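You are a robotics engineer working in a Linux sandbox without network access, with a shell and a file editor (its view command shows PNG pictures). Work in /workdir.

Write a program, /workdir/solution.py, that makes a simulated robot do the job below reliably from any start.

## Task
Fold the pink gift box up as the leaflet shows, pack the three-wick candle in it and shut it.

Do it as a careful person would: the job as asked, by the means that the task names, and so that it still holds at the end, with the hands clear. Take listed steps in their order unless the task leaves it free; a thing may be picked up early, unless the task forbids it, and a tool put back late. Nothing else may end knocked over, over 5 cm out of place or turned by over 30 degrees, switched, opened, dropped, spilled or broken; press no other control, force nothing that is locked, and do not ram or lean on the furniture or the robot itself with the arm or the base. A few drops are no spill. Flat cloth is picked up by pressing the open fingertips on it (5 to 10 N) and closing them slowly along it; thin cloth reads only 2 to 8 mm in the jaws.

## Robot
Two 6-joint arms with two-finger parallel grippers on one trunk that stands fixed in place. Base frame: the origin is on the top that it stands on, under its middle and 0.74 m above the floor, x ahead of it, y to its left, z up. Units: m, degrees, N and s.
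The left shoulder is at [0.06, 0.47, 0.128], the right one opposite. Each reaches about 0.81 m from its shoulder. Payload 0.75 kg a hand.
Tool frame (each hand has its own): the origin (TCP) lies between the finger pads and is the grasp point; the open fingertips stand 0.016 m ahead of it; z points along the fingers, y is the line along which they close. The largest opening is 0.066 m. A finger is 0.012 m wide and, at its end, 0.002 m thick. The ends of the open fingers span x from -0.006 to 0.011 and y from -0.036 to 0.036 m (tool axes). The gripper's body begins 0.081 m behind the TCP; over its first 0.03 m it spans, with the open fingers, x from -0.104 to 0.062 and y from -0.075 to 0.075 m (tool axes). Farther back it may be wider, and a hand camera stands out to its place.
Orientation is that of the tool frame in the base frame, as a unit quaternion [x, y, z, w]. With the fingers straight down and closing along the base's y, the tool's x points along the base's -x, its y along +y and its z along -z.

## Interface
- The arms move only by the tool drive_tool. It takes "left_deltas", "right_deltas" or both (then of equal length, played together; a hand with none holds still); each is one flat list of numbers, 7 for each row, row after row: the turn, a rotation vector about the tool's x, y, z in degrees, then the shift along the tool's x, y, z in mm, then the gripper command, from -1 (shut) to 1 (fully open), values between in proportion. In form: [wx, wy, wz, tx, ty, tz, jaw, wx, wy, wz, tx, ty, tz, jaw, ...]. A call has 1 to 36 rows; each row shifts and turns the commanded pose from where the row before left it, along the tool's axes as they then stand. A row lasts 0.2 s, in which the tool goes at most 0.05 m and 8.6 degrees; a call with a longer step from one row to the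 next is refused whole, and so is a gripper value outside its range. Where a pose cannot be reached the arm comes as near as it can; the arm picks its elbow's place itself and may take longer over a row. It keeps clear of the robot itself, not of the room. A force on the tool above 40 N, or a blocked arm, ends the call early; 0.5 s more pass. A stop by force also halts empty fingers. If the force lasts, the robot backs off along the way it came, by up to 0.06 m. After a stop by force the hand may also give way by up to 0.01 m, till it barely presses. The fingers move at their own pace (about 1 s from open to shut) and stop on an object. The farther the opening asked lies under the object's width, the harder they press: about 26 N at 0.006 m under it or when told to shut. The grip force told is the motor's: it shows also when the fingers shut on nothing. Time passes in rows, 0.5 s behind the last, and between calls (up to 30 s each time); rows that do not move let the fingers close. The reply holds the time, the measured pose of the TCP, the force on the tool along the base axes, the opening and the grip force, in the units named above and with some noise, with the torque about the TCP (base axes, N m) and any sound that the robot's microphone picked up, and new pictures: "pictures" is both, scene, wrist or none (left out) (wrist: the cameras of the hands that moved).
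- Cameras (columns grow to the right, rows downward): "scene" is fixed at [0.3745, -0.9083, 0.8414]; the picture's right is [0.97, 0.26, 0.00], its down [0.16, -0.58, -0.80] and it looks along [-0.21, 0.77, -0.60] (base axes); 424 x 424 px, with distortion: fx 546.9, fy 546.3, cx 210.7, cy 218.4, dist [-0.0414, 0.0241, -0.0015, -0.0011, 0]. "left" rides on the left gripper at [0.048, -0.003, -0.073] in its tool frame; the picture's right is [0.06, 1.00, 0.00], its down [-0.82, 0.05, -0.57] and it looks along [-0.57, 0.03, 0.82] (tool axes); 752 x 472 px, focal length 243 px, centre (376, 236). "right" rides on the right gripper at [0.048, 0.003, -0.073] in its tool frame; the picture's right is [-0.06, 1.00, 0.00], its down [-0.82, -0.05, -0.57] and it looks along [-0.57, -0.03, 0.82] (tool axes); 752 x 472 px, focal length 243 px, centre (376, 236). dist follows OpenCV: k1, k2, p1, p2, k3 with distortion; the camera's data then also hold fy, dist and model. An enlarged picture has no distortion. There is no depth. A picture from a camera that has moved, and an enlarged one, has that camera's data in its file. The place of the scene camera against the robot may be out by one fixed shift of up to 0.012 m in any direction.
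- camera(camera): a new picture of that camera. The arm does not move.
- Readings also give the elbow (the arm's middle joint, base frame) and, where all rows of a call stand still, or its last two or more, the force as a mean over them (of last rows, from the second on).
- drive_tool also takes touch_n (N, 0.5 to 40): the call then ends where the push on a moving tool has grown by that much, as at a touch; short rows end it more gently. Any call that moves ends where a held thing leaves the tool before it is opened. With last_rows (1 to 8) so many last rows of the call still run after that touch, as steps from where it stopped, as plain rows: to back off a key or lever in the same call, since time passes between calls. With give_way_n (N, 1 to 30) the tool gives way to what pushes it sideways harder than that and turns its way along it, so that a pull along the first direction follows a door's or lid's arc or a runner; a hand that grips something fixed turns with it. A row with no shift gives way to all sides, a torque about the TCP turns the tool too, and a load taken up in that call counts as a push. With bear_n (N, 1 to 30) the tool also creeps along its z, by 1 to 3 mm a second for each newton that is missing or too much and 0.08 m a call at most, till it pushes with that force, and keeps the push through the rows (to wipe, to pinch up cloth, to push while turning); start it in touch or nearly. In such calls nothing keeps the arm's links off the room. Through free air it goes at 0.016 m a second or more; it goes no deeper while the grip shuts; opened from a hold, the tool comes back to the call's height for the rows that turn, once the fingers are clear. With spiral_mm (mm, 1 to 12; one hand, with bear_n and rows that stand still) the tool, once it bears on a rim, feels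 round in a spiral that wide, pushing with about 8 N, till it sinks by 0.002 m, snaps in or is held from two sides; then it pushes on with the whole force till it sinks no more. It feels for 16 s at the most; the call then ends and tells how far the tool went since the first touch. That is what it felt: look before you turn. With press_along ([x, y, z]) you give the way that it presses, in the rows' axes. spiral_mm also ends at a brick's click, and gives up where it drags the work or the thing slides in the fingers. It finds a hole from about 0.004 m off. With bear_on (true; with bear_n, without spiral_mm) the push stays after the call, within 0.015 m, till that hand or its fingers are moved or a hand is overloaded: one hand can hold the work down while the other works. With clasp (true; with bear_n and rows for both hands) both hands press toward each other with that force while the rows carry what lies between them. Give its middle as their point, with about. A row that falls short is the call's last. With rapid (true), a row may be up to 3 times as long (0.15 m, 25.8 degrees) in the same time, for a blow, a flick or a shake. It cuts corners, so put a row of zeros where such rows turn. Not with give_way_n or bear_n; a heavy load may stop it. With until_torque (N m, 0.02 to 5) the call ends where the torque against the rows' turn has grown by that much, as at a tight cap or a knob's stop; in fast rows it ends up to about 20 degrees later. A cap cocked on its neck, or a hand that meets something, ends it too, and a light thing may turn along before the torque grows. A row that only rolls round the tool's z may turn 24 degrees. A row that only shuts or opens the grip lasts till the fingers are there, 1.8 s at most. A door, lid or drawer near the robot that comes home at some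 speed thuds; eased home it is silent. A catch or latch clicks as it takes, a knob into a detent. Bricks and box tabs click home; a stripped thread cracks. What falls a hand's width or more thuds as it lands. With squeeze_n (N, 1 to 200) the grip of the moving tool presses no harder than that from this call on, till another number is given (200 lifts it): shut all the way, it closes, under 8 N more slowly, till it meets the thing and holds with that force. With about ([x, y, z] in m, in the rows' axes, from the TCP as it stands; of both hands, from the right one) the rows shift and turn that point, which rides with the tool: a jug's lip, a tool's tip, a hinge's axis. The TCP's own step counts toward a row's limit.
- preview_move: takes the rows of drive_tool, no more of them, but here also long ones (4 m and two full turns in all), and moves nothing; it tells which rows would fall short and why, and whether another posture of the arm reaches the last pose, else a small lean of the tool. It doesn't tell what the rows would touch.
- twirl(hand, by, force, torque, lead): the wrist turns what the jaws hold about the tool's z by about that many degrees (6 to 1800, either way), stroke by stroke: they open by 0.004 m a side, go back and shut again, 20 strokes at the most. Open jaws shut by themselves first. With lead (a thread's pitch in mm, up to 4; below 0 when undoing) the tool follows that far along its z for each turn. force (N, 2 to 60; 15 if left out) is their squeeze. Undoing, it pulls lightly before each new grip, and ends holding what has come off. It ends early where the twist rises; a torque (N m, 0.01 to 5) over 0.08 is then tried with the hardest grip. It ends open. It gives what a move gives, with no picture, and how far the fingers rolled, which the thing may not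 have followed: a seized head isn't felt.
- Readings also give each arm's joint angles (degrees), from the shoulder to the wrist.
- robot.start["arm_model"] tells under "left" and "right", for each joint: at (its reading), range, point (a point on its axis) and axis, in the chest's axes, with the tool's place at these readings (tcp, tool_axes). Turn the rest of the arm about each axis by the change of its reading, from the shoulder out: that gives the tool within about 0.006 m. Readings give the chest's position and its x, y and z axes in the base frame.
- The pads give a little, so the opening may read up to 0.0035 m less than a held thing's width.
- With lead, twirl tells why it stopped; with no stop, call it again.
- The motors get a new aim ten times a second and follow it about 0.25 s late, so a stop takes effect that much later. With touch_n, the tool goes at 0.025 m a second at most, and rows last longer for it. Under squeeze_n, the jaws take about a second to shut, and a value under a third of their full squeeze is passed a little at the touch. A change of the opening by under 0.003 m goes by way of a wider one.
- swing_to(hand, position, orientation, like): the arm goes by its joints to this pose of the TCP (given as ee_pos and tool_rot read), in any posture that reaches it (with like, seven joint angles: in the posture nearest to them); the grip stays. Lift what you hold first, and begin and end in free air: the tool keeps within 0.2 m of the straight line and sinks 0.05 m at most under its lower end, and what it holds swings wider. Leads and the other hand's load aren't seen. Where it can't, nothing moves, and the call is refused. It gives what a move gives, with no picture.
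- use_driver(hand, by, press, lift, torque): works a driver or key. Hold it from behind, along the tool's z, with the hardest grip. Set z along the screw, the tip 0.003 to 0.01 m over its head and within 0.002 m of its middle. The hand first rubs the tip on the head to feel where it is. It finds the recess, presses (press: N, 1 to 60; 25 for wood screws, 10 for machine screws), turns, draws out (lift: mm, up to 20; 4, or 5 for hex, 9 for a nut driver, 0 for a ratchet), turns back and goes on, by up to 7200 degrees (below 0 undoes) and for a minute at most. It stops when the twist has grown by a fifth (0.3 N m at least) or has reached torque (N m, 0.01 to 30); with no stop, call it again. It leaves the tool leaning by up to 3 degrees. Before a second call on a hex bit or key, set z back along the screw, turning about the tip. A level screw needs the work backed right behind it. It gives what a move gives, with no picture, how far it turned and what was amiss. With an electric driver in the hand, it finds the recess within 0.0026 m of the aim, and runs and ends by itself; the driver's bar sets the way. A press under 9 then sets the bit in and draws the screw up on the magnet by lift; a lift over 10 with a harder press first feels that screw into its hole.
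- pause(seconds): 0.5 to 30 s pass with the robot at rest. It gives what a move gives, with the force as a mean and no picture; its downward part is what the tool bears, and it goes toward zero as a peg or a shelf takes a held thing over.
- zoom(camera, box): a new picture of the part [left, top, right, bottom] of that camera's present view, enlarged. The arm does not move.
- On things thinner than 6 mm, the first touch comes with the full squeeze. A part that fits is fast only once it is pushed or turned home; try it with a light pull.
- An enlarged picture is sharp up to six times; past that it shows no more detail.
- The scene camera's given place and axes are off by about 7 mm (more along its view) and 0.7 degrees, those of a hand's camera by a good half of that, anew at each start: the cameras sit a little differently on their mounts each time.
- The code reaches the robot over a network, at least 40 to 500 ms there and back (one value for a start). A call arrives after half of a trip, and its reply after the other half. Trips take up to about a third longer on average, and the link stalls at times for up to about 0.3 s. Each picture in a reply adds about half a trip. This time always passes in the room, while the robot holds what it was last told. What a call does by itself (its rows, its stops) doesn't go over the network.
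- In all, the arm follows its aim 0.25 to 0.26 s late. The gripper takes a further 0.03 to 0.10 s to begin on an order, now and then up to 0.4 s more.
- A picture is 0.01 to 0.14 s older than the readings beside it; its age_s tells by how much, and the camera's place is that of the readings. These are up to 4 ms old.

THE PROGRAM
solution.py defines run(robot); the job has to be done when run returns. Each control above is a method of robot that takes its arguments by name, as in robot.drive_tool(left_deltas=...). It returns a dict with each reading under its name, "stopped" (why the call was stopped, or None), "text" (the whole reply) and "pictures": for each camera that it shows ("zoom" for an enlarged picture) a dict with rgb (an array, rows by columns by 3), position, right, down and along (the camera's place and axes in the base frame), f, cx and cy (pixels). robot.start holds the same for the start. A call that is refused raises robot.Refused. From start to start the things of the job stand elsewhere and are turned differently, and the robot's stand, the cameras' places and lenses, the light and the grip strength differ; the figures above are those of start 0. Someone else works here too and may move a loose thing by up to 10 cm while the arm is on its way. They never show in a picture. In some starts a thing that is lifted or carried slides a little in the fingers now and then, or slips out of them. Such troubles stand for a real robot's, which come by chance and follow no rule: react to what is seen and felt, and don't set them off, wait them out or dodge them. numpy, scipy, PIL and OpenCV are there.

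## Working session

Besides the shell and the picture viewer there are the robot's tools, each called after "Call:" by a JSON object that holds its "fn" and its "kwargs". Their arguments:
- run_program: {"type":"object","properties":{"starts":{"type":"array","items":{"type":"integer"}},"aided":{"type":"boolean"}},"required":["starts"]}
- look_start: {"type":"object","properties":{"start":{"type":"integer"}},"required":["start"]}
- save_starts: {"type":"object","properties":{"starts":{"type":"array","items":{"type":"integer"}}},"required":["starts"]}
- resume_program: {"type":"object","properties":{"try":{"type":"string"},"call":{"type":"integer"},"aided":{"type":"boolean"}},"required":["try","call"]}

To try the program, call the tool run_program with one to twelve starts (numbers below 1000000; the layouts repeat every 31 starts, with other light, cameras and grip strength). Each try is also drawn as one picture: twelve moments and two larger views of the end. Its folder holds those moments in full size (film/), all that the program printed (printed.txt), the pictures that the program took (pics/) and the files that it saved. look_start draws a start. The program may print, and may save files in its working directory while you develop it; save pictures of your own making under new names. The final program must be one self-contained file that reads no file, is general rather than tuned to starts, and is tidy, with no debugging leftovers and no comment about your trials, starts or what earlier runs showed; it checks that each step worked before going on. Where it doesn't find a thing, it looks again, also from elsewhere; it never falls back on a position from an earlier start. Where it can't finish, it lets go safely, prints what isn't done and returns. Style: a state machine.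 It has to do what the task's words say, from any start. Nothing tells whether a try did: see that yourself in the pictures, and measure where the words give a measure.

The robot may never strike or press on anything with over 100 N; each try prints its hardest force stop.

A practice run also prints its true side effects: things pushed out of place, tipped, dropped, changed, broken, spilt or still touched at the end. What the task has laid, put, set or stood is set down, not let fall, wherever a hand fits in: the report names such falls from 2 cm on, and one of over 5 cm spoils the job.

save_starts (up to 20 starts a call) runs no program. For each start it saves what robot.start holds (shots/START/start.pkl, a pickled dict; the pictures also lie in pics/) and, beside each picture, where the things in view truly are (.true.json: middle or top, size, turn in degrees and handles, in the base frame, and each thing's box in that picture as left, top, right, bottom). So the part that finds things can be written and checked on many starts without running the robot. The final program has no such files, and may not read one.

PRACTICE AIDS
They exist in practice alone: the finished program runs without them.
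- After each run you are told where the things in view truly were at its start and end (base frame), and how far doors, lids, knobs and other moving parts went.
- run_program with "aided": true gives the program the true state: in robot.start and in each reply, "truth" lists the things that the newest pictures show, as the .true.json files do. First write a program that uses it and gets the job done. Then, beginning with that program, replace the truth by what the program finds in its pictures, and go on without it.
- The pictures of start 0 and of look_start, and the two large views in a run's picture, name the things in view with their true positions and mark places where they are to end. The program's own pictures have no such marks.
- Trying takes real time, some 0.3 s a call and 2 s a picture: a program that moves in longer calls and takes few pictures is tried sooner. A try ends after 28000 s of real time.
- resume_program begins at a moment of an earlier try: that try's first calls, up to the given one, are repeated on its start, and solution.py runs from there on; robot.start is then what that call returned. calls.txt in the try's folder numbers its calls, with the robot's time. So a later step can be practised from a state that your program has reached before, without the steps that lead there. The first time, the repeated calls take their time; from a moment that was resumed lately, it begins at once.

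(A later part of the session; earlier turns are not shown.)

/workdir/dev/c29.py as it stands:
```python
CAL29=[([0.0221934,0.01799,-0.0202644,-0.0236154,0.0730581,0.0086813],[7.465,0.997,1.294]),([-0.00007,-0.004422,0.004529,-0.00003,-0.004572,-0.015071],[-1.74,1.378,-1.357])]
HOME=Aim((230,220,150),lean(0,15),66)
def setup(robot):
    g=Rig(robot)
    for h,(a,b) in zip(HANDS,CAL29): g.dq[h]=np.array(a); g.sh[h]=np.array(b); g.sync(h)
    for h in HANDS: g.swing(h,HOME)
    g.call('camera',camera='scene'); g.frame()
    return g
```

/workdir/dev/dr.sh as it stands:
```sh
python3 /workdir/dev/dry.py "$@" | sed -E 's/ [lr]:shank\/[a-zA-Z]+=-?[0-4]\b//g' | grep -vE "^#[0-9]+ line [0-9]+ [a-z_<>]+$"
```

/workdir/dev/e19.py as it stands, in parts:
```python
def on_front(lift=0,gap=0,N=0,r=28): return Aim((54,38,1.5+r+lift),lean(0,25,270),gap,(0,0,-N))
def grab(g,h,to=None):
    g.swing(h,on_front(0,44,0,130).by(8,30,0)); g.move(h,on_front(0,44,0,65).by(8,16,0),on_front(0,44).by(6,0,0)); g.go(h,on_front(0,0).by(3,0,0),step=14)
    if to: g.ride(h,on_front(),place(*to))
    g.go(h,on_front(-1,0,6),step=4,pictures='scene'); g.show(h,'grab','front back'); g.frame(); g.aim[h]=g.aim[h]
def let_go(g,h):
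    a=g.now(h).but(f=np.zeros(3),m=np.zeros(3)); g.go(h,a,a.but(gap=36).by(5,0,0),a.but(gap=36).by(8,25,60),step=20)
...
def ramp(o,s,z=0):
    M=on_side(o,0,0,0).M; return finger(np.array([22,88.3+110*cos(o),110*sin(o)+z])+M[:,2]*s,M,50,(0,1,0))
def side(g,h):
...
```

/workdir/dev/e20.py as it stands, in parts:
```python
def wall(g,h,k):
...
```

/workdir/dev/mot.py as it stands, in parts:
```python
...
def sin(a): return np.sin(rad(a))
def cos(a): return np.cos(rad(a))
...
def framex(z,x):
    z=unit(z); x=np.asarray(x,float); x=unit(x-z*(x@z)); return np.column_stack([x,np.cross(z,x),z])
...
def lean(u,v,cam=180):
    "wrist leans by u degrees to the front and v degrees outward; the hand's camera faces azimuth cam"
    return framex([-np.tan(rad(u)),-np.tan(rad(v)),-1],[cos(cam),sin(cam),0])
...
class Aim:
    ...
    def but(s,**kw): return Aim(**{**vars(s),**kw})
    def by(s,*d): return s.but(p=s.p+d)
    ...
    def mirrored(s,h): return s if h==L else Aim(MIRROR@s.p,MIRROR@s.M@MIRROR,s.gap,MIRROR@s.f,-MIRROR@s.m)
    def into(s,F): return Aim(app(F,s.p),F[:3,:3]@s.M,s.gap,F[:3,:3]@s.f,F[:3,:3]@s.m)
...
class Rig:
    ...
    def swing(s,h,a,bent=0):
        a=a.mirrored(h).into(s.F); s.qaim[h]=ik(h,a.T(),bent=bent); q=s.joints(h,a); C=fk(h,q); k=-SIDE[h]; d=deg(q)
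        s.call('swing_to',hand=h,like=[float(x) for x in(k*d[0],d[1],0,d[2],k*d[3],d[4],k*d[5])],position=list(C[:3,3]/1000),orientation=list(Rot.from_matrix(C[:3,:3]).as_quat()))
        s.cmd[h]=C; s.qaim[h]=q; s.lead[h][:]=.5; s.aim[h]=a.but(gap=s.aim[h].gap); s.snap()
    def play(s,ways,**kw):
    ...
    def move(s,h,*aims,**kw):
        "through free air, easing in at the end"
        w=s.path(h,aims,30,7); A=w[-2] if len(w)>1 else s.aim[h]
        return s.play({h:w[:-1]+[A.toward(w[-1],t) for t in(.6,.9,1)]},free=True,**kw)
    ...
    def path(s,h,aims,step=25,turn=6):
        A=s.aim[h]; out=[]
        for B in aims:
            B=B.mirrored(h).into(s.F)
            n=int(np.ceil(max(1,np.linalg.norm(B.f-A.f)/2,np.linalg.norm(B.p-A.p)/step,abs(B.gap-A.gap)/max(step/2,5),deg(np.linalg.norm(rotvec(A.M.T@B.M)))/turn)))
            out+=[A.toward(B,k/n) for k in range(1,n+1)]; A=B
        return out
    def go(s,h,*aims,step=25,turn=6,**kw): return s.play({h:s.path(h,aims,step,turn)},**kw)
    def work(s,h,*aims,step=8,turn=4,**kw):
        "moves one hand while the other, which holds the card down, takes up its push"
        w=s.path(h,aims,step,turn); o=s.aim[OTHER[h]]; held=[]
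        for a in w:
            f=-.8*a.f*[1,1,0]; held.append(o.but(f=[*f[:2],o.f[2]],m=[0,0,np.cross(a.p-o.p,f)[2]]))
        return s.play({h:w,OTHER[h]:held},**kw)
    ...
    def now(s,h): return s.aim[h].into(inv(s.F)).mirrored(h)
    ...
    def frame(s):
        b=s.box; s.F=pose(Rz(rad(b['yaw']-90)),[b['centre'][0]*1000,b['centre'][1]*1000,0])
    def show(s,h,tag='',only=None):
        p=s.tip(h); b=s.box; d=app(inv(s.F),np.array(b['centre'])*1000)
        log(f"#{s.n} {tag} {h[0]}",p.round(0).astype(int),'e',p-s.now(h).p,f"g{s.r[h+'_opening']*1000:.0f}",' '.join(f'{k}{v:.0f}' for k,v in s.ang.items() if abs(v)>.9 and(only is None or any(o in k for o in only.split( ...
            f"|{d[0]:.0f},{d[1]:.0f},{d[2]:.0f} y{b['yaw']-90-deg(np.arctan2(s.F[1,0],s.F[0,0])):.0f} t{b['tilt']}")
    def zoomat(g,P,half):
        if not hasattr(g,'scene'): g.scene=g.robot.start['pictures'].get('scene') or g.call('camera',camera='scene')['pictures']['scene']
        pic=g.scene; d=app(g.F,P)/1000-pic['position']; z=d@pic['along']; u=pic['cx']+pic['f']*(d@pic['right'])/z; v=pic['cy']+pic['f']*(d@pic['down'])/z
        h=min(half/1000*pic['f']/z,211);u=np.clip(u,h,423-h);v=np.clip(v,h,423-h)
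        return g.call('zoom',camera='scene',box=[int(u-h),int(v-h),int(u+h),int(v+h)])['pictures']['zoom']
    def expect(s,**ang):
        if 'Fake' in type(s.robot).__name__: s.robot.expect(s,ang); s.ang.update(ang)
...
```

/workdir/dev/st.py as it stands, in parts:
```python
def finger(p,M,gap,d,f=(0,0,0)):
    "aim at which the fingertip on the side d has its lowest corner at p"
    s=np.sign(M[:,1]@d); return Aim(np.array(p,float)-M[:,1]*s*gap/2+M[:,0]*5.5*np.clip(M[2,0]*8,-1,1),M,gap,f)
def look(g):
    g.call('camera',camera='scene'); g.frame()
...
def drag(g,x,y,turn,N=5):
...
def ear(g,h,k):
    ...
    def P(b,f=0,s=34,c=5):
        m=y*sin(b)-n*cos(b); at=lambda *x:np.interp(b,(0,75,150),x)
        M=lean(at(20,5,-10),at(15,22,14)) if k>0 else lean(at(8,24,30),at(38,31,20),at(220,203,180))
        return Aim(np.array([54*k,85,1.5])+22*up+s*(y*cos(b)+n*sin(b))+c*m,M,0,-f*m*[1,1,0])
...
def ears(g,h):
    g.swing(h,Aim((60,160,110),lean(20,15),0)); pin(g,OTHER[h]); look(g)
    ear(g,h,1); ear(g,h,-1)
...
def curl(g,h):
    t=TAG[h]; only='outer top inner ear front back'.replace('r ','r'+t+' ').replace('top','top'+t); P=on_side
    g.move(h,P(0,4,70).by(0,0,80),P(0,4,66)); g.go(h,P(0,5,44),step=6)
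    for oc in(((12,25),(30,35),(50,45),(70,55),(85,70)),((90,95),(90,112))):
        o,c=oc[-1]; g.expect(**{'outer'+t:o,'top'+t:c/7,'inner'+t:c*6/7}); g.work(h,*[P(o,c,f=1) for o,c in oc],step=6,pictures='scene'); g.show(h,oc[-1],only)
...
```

```bash
cd /workdir/dev
cat > e21.py <<'EOF'
def on_back(w,gap=0,N=0,back=0):
    out=np.array([-cos(w),0,sin(w)]); y=np.array([0,1.,0]); z=-(out*cos(52)+y*sin(52))
    return Aim(np.array([-54,68,1.5])+61*out-z*back,framex(z,y),gap,(0,0,-N))
def grab_back(g,h):
    w=g.ang['back']; g.swing(h,on_back(w,44,0,90).by(0,0,30)); g.move(h,on_back(w,44,0,70),on_back(w,44)); g.go(h,on_back(w),step=14); g.expect(back=91)
    g.go(h,on_back(w,0,3),on_back(91,0,4),step=4,pictures='scene'); g.show(h,'grab back','front back lid')
def let_go_back(g,h):
    g.go(h,on_back(90),on_back(88,36),on_back(88,36,0,80),step=20)
def on_side(o,t,i,r,fn=0,ft=0,gap=50,d=-1):
    a=o+t+i; v=88.3+53*cos(o)+6.8*cos(o+t)+r*cos(a)+2*sin(a); w=1.5+53*sin(o)+6.8*sin(o+t)+r*sin(a)-2*cos(a)
    return finger((np.interp(a,(0,120),(22,4)),v,w),lean(np.interp(a,(30,100,160),(10,18,8)),np.interp(a,(40,80,120,180,235),(45,40,22,12,0))),gap,(0,d,0),(0,-fn*sin(a)+ft*cos(a),fn*cos(a)+ft*sin(a)))
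def tools(g,h):
    T=TAG[h]; only='outer top inner ear front back'.replace('r ','r'+T+' ').replace('top','top'+T)
    return (lambda o,t,i,*_:g.expect(**{'outer'+T:o,'top'+T:t,'inner'+T:i})),lambda tag:g.show(h,tag,only)
def raise_side(g,h,lift=30,shift=-4):
    X,S=tools(g,h); P=on_side; o=OTHER[h]
    a=ramp(0,19,16); g.move(h,a.by(0,28,80),a.by(0,28,4)); g.go(o,on_front(lift).by(shift,0,0),step=8,pictures='scene'); S('tilted'); g.go(h,a,step=6,pictures='scene'); S('under')
    A=[ramp(x,s,z) for x,s,z in((8,18,12),(16,17,7),(24,16,2),(32,15,0))]; n=len(g.path(h,A,6,4)); X(30,4,4)
    g.play({h:g.path(h,A,6,4),o:[on_front(lift*(1-t)-t,0,6*(t>.85)).by(shift*(1-t),0,0).mirrored(o).into(g.F) for t in np.linspace(0,1,n+1)[1:]]},pictures='scene'); S('down')
    for w in(((45,4,4,32,1),(65,5,5,33,1),(86,8,7,34,1)),((90,25,9,35,2),(90,55,9,36,2))):
        X(*w[-1]); g.work(h,*[P(*x,gap=40,d=1) for x in w],step=6,pictures='scene'); S(w[-1])
    X(50,20,0); g.work(h,P(85,35,3,38,gap=40,d=1),P(60,25,0,42,gap=40,d=1),P(40,18,0,66,gap=40,d=1),P(32,18,0,66),step=14,pictures='scene'); S('back')
def roll_side(g,h):
    X,S=tools(g,h); P=on_side
    for w in(((42,20,0,34),(60,35,3,32,1),(86,50,6,33,1)),((90,70,10,35,2),),((90,90,12,37,2,0,48),),((90,90,30,39,2,0,44),)):
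        X(*w[-1]); g.work(h,*[P(*x) for x in w],step=6,pictures='scene'); S(w[-1])
    for i,gap in((48,37),(64,28),(76,20),(90,10),(90,0)):
        X(90,90,i); a=P(90,90,i,40,2*cos(i),2*sin(i),gap=max(gap,12)); g.go(h,a.but(gap=gap),step=5,pictures='scene'); S((i,gap))
    a=g.now(h).but(gap=40,f=np.zeros(3)); g.go(h,a,a.by(0,0,90),step=14,pictures='scene'); S('free')
def run(robot):
    g=setup(robot); drag(g,190,-10,8)
    wall(g,R,1); grab(g,R,(245,-20,48)); let_go(g,R); look(g); wall(g,R,-1)
    grab(g,R,(215,0,0)); g.swing(L,Aim((60,160,110),lean(20,15),0)); ear(g,L,1); ear(g,L,-1); let_go(g,R)
    ears(g,R); raise_side(g,R); let_go(g,L); look(g); grab_back(g,L); g.frame(); roll_side(g,R)
    g.zoomat((0,-88,40),110)
    if g.ang['outerR']<80: return
    let_go_back(g,L); g.swing(L,Aim((30,200,120),lean(10,40),0)); look(g); grab(g,R,(215,0,0)); raise_side(g,L,20,0); roll_side(g,L); let_go(g,R); g.zoomat((0,0,40),160)
EOF
./mk.sh mot.py geo.py c29.py st.py e19.py e20.py e21.py; sed -i "s/    if g.ang\['outerR'\]<80: return/    if g.ang['outerR']<80 and 'Fake' not in type(robot).__name__: return/" e21.py;  ./mk.sh mot.py geo.py c29.py st.py e19.py e20.py e21.py; ./dr.sh q | tail -16
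```

```text
#132 line 413 roll_side l:rail/wingL=2 r:cam/tuck=3
#134 line 392 let_go_back r:cam/tuck=3
  swing left [-34. -14. 135. -47.  50.  -3.]
  swing right [ 54.   6. 102.  18.  53. 137.]
#147 line 405 raise_side l:cam/lid=8 l:cam/tuck=4
#150 line 410 roll_side l:cam/lid=4 l:cam/wingL=3
#151 line 410 roll_side l:cam/lid=3 l:cam/tuck=6 l:cam/wingL=3
#152 line 410 roll_side l:cam/lid=4 l:cam/tuck=7 l:cam/wingL=3
#153 line 412 roll_side l:cam/lid=4 l:cam/wingL=4
#154 line 412 roll_side l:cam/lid=4 l:cam/wingL=4
#155 line 412 roll_side l:cam/lid=4 l:cam/wingL=4
#156 line 412 roll_side l:cam/lid=4 l:cam/wingL=4
#157 line 412 roll_side l:cam/lid=4 l:cam/wingL=4
#158 line 413 roll_side l:cam/tuck=3
#159 line 329 let_go l:cam/tuck=3
calls 160 time 347
```

```bash
cd /workdir; ls dev; ls runs | tail -5
```

```text
c29.py
cal.pkl
core.py
dr.sh
dry.py
e1.py
e10.py
e11.py
e12.py
e13.py
e14.py
e15.py
e16.py
e17.py
e18.py
e19.py
e2.py
e20.py
e21.py
e3.py
e4.py
e5.py
e6.py
e7.py
e8.py
e9.py
fo.py
geo.py
lg.sh
lib0.py
mk.sh
mont.py
mot.py
qc.py
rect.py
rs.py
srch.py
st.py
state.py
t.py
v0.py
053_start29
054_start29
055_start29
056_start29
057_start29
```

```bash
cd /workdir/dev; cat mot.py
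```

```text
import numpy as np, cv2, pickle
from scipy.spatial.transform import Rotation as Rot
from scipy.optimize import least_squares
from scipy.ndimage import map_coordinates
np.set_printoptions(precision=1,suppress=True,linewidth=170)
L,R='left','right'; HANDS=(L,R); SIDE={L:1,R:-1}; OTHER={L:R,R:L}; TAG={L:'L',R:'R'}
rad,deg=np.radians,np.degrees
def sin(a): return np.sin(rad(a))
def cos(a): return np.cos(rad(a))
_log=None
def log(*a):
    global _log
    if _log is None: _log=open('log.txt','w')
    print(*a,file=_log,flush=True)
def unit(v):
    v=np.asarray(v,float); return v/np.linalg.norm(v)
def rv(v): return cv2.Rodrigues(np.asarray(v,float))[0]
def rotvec(M): return Rot.from_matrix(M).as_rotvec()
def Rx(a): return rv([a,0,0])
def Ry(a): return rv([0,a,0])
def Rz(a): return rv([0,0,a])
def pose(M=np.eye(3),p=(0,0,0)):
    T=np.eye(4);T[:3,:3]=M;T[:3,3]=p;return T
def place(x,y,turn): return pose(Rz(rad(turn)),(x,y,0))
def inv(T): return pose(T[:3,:3].T,-T[:3,:3].T@T[:3,3])
def app(T,P): return np.asarray(P,float)@T[:3,:3].T+T[:3,3]
def framex(z,x):
    z=unit(z); x=np.asarray(x,float); x=unit(x-z*(x@z)); return np.column_stack([x,np.cross(z,x),z])
TOOL=np.array([[0,0,1.],[0,1,0],[-1,0,0]]); TIP=np.array([4.5,0,16])
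SH={h:np.array([60,470.*SIDE[h],128]) for h in HANDS}
def fk(h,q,full=False):
    M=Rz(q[0])@Ry(q[1]); e=SH[h]+M@[60,0,300]; M=M@Ry(q[2]-np.pi/2); w=e+M@[300,0,0]
    M=M@Rx(q[3])@Ry(q[4])@Rx(q[5]); T=pose(M@TOOL,w+M@[200,0,0])
    return (T,e,w) if full else T
def canon(h,a):
    s=-SIDE[h]; return rad([s*a[0],a[1],a[3],s*a[4],a[5],s*a[6]])
LO=rad([-175,-104,2,-175,-105,-175]);HI=rad([175,70,178,175,126,175])
def ik(h,T,near=None,bent=0):
    M=T[:3,:3]; w=T[:3,3]-200*M[:,2]-SH[h]; hd=np.arctan2(w[1],w[0]); r=np.hypot(w[0],w[1]); U=np.hypot(60,300); a0=np.arctan2(60,300); d=min(np.hypot(r,w[2]),U+299.9)
    sh=np.arctan2(r,w[2])-np.arccos((U*U+d*d-9e4)/(2*U*d))-a0
    el=np.pi-np.arccos((U*U+9e4-d*d)/(2*U*300))+a0
    M=(Rz(hd)@Ry(sh+el-np.pi/2)).T@M@TOOL.T; out=[]
    for s in(1,-1):
        out.append(np.array([hd,sh,el,np.arctan2(s*M[1,0],-s*M[2,0]),s*np.arccos(np.clip(M[0,0],-1,1)),np.arctan2(s*M[0,1],s*M[0,2])]))
    if bent: return out[bent<0]
    return min(out,key=lambda q:abs(q[3])) if near is None else min(out,key=lambda q:abs(q-near).sum())
BAND=rad([[-.2,-1.7,-.8,-.2,-.2,-.25],[.2,-.15,.3,.2,.3,.2]]); K=np.array([43,265,227,10.4,37,10.4])
def jac(h,q):
    T=fk(h,q); J=[]
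    for d in np.eye(6):
        D=(fk(h,q+1e-5*d)-T)*1e5; W=D[:3,:3]@T[:3,:3].T; J.append([*app(D,TIP),W[2,1],W[0,2],W[1,0]])
    return np.array(J).T/1000
def lean(u,v,cam=180):
    "wrist leans by u degrees to the front and v degrees outward; the hand's camera faces azimuth cam"
    return framex([-np.tan(rad(u)),-np.tan(rad(v)),-1],[cos(cam),sin(cam),0])
def slant(az,tilt,roll=0):
    "wrist leans by tilt toward azimuth az; at roll 0 the jaws are level and the hand's camera faces that way too"
    return Rz(rad(az))@Ry(rad(tilt))@np.diag([1.,-1,-1])@Rz(rad(roll))
MIRROR=np.diag([1.,-1,1])
class Aim:
    def __init__(s,p,M,gap,f=(0,0,0),m=(0,0,0)): s.m=np.array(m,float); s.p=np.array(p,float); s.M=M; s.gap=gap; s.f=np.array(f,float)
    def T(s): return pose(s.M,s.p-s.M@TIP)
    def but(s,**kw): return Aim(**{**vars(s),**kw})
    def by(s,*d): return s.but(p=s.p+d)
    def toward(s,o,t): return Aim(s.p+(o.p-s.p)*t,s.M@rv(rotvec(s.M.T@o.M)*t),s.gap+(o.gap-s.gap)*t,s.f+(o.f-s.f)*t,s.m+(o.m-s.m)*t)
    def mirrored(s,h): return s if h==L else Aim(MIRROR@s.p,MIRROR@s.M@MIRROR,s.gap,MIRROR@s.f,-MIRROR@s.m)
    def into(s,F): return Aim(app(F,s.p),F[:3,:3]@s.M,s.gap,F[:3,:3]@s.f,F[:3,:3]@s.m)
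NAMES={'front wall':'front','back wall':'back','lid':'lid','tuck flap':'tuck'}
for a,b in(('right','L'),('left','R')):
    for c,d in(('front ear','fear'),('back ear','bear'),('lid wing','wing'),('outer wall','outer'),('wall top','top'),('inner wall','inner')): NAMES[a+' '+c]=d+b
class Rig:
    def __init__(s,robot):
        s.robot=robot; s.r=dict(robot.start); s.F=np.eye(4); s.ang={}; s.n=0
        s.dq={h:np.zeros(6) for h in HANDS}; s.sh={h:np.zeros(3) for h in HANDS}
        s.cmd={}; s.aim={}; s.qaim={}; s.lead={}; s.band={h:BAND.copy() for h in HANDS}
    def sync(s,h):
        T=s.true(h); s.cmd[h]=s.read(h); s.qaim[h]=s.q(h); s.lead[h]=np.full(6,.5)
        s.aim[h]=Aim(app(T,TIP),T[:3,:3],s.aim[h].gap if h in s.aim else min(66,s.r[h+'_opening']*1000))
    def read(s,h): return pose(Rot.from_quat(s.r[h+'_tool_rot']).as_matrix(),np.array(s.r[h+'_ee_pos'])*1000)
    def q(s,h): return ik(h,s.read(h),canon(h,s.r[h+'_joint angles']))
    def true(s,h): return pose(p=s.sh[h])@fk(h,s.q(h)+s.dq[h])
    def joints(s,h,a): return ik(h,pose(p=-s.sh[h])@a.T(),s.qaim[h]+s.dq[h])-s.dq[h]
    def call(s,name,**kw):
        r=getattr(s.robot,name)(**kw); s.r={**s.r,'stopped':None,**r}; s.n+=1
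        for h in HANDS:
            if np.linalg.norm(r.get(h+'_ft_force',0))>26: log(f'  #{s.n} F',h[0],np.round(r[h+'_ft_force']))
        for t in r.get('truth',[]):
            k=t['name'].replace('pink gift box ','')
            if k in NAMES: s.ang[NAMES[k]]=t['now']
            elif k=='pink gift box': s.box=t
            elif 'candle' in k: s.candle=t
        return r
    def swing(s,h,a,bent=0):
        a=a.mirrored(h).into(s.F); s.qaim[h]=ik(h,a.T(),bent=bent); q=s.joints(h,a); C=fk(h,q); k=-SIDE[h]; d=deg(q)
        s.call('swing_to',hand=h,like=[float(x) for x in(k*d[0],d[1],0,d[2],k*d[3],d[4],k*d[5])],position=list(C[:3,3]/1000),orientation=list(Rot.from_matrix(C[:3,:3]).as_quat()))
        s.cmd[h]=C; s.qaim[h]=q; s.lead[h][:]=.5; s.aim[h]=a.but(gap=s.aim[h].gap); s.snap()
    def play(s,ways,**kw):
        n=max(len(w) for w in ways.values()); ways={h:w+[w[-1]]*(n-len(w)) for h,w in ways.items()}
        pic=kw.pop('pictures',None); free=kw.pop('free',False); run={h:np.zeros(6) for h in ways}; rows={h:[] for h in ways}
        for i in range(n):
            D={}
            for h,w in ways.items():
                a=w[i]; q=s.joints(h,a); d=q-s.qaim[h]; s.lead[h]=np.clip(s.lead[h]+d/rad(.12),0,1)
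                if a.f[2]<-4.5: s.lead[h][1:3]=jac(h,q)[2,1:3]<0
                run[h]=np.where(d*run[h]<0,0,run[h])+d; s.qaim[h]=q; s.aim[h]=a; lo,hi=s.band[h]
                C=fk(h,q+lo+(hi-lo)*s.lead[h]+jac(h,q).T@np.r_[a.f,a.m]/K); D[h]=inv(s.cmd[h])@C; s.cmd[h]=C
            k=int(max(max(np.linalg.norm(T[:3,3])/48,deg(np.linalg.norm(rotvec(T[:3,:3])))/8.4) for T in D.values()))+1
            for h,T in D.items():
                w=rotvec(T[:3,:3])/k; rows[h]+=[[*deg(w),*rv(-w*j)@T[:3,3]/k,np.clip(s.aim[h].gap/33-1,-1,1)] for j in range(k)]
        n=len(rows[h])
        for i in range(0,n,36):
            args={h+'_deltas':[float(x) for row in rows[h][i:i+36] for x in row] for h in ways}
            if pic and i+36>=n: args['pictures']=pic
            r=s.call('drive_tool',**args,**kw)
            if 'lick' in r['text'] or 'ound' in r['text']: log('SOUND',[l for l in r['text'].split('\n') if 'lick' in l or 'ound' in l])
            if r['stopped']:
                log('STOPPED',s.n,r['stopped'][:200])
                for h in ways: s.sync(h)
                s.snap(); return False
        for h in ways if free else ():
            e=np.clip(s.qaim[h]-s.q(h),-rad(.6),rad(.6))
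            for j in np.flatnonzero(abs(run[h])>rad(1)): s.band[h][int(run[h][j]>0),j]+=.4*e[j]
        s.snap(); return True
    def move(s,h,*aims,**kw):
        "through free air, easing in at the end"
        w=s.path(h,aims,30,7); A=w[-2] if len(w)>1 else s.aim[h]
        return s.play({h:w[:-1]+[A.toward(w[-1],t) for t in(.6,.9,1)]},free=True,**kw)
    def touch(s,h,a,deepest=7):
        "goes down from the aim till the fingertip stands; gives how far above the aim that was"
        z=0
        while True:
            s.go(h,a.by(0,0,z).but(f=(0,0,-5)),step=4); now=s.tip(h)[2]-a.p[2]
            if now>z-1.2 or now<-deepest: return now
            z=now
    def path(s,h,aims,step=25,turn=6):
        A=s.aim[h]; out=[]
        for B in aims:
            B=B.mirrored(h).into(s.F)
            n=int(np.ceil(max(1,np.linalg.norm(B.f-A.f)/2,np.linalg.norm(B.p-A.p)/step,abs(B.gap-A.gap)/max(step/2,5),deg(np.linalg.norm(rotvec(A.M.T@B.M)))/turn)))
            out+=[A.toward(B,k/n) for k in range(1,n+1)]; A=B
        return out
    def go(s,h,*aims,step=25,turn=6,**kw): return s.play({h:s.path(h,aims,step,turn)},**kw)
    def work(s,h,*aims,step=8,turn=4,**kw):
        "moves one hand while the other, which holds the card down, takes up its push"
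        w=s.path(h,aims,step,turn); o=s.aim[OTHER[h]]; held=[]
        for a in w:
            f=-.8*a.f*[1,1,0]; held.append(o.but(f=[*f[:2],o.f[2]],m=[0,0,np.cross(a.p-o.p,f)[2]]))
        return s.play({h:w,OTHER[h]:held},**kw)
    def ride(s,h,a,F,step=14,turn=4,**kw):
        "slides the box, which the hand holds at the aim a, to the frame F"
        F0=s.F; A=s.now(h); w=rotvec(F0[:3,:3].T@F[:3,:3]); n=int(max(np.linalg.norm(F[:3,3]-F0[:3,3])/step,deg(abs(w[2]))/turn,len(s.path(h,[a],step,turn))))+1; s.F=F
        return s.play({h:[A.toward(a,t).mirrored(h).into(pose(F0[:3,:3]@rv(w*t),F0[:3,3]+t*(F[:3,3]-F0[:3,3]))) for t in np.linspace(0,1,n+1)[1:]]},**kw)
    def both(s,left,right,step=25,turn=6,**kw): return s.play({L:s.path(L,left,step,turn),R:s.path(R,right,step,turn)},**kw)
    def now(s,h): return s.aim[h].into(inv(s.F)).mirrored(h)
    def tip(s,h): return app(inv(s.F)@s.true(h),TIP)*[1,SIDE[h],1]
    def frame(s):
        b=s.box; s.F=pose(Rz(rad(b['yaw']-90)),[b['centre'][0]*1000,b['centre'][1]*1000,0])
    def show(s,h,tag='',only=None):
        p=s.tip(h); b=s.box; d=app(inv(s.F),np.array(b['centre'])*1000)
        log(f"#{s.n} {tag} {h[0]}",p.round(0).astype(int),'e',p-s.now(h).p,f"g{s.r[h+'_opening']*1000:.0f}",' '.join(f'{k}{v:.0f}' for k,v in s.ang.items() if abs(v)>.9 and(only is None or any(o in k for o in only.split()))),
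            f"|{d[0]:.0f},{d[1]:.0f},{d[2]:.0f} y{b['yaw']-90-deg(np.arctan2(s.F[1,0],s.F[0,0])):.0f} t{b['tilt']}")
    def zoomat(g,P,half):
        if not hasattr(g,'scene'): g.scene=g.robot.start['pictures'].get('scene') or g.call('camera',camera='scene')['pictures']['scene']
        pic=g.scene; d=app(g.F,P)/1000-pic['position']; z=d@pic['along']; u=pic['cx']+pic['f']*(d@pic['right'])/z; v=pic['cy']+pic['f']*(d@pic['down'])/z
        h=min(half/1000*pic['f']/z,211);u=np.clip(u,h,423-h);v=np.clip(v,h,423-h)
        return g.call('zoom',camera='scene',box=[int(u-h),int(v-h),int(u+h),int(v+h)])['pictures']['zoom']
    def expect(s,**ang):
        if 'Fake' in type(s.robot).__name__: s.robot.expect(s,ang); s.ang.update(ang)
    def snap(s):
        if 'Fake' in type(s.robot).__name__: return
        d={k:v for k,v in vars(s).items() if k not in('robot','r','scene')}; d['aim']={h:vars(a) for h,a in s.aim.items()}; d['qs']={h:s.q(h) for h in HANDS}
        with open('snaps.pkl','ab') as f: pickle.dump(d,f)
def resume(robot):
    import base64
    g=Rig(robot); d=pickle.loads(base64.b64decode(STATE)); d['aim']={h:Aim(**a) for h,a in d['aim'].items()}; vars(g).update(d)
    if 'Fake' in type(robot).__name__:
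        robot.n=g.n; robot.ang=dict(g.ang); robot.q=dict(g.qaim); BOX[:]=g.box['centre']; YAW[0]=g.box['yaw']
    return g
def force(g,h):
    "force that the hand exerts, from the soft joints' give, in the box frame"
    q=g.q(h); c=ik(h,g.cmd[h],q); t=K*(c-q-g.band[h].mean(0)); J=jac(h,q)[:3]; W=np.diag(1/(K*(g.band[h][1]-g.band[h][0])))
    return (g.F[:3,:3].T@np.linalg.lstsq(W@J.T,W@t,rcond=None)[0])*[1,SIDE[h],1]
```

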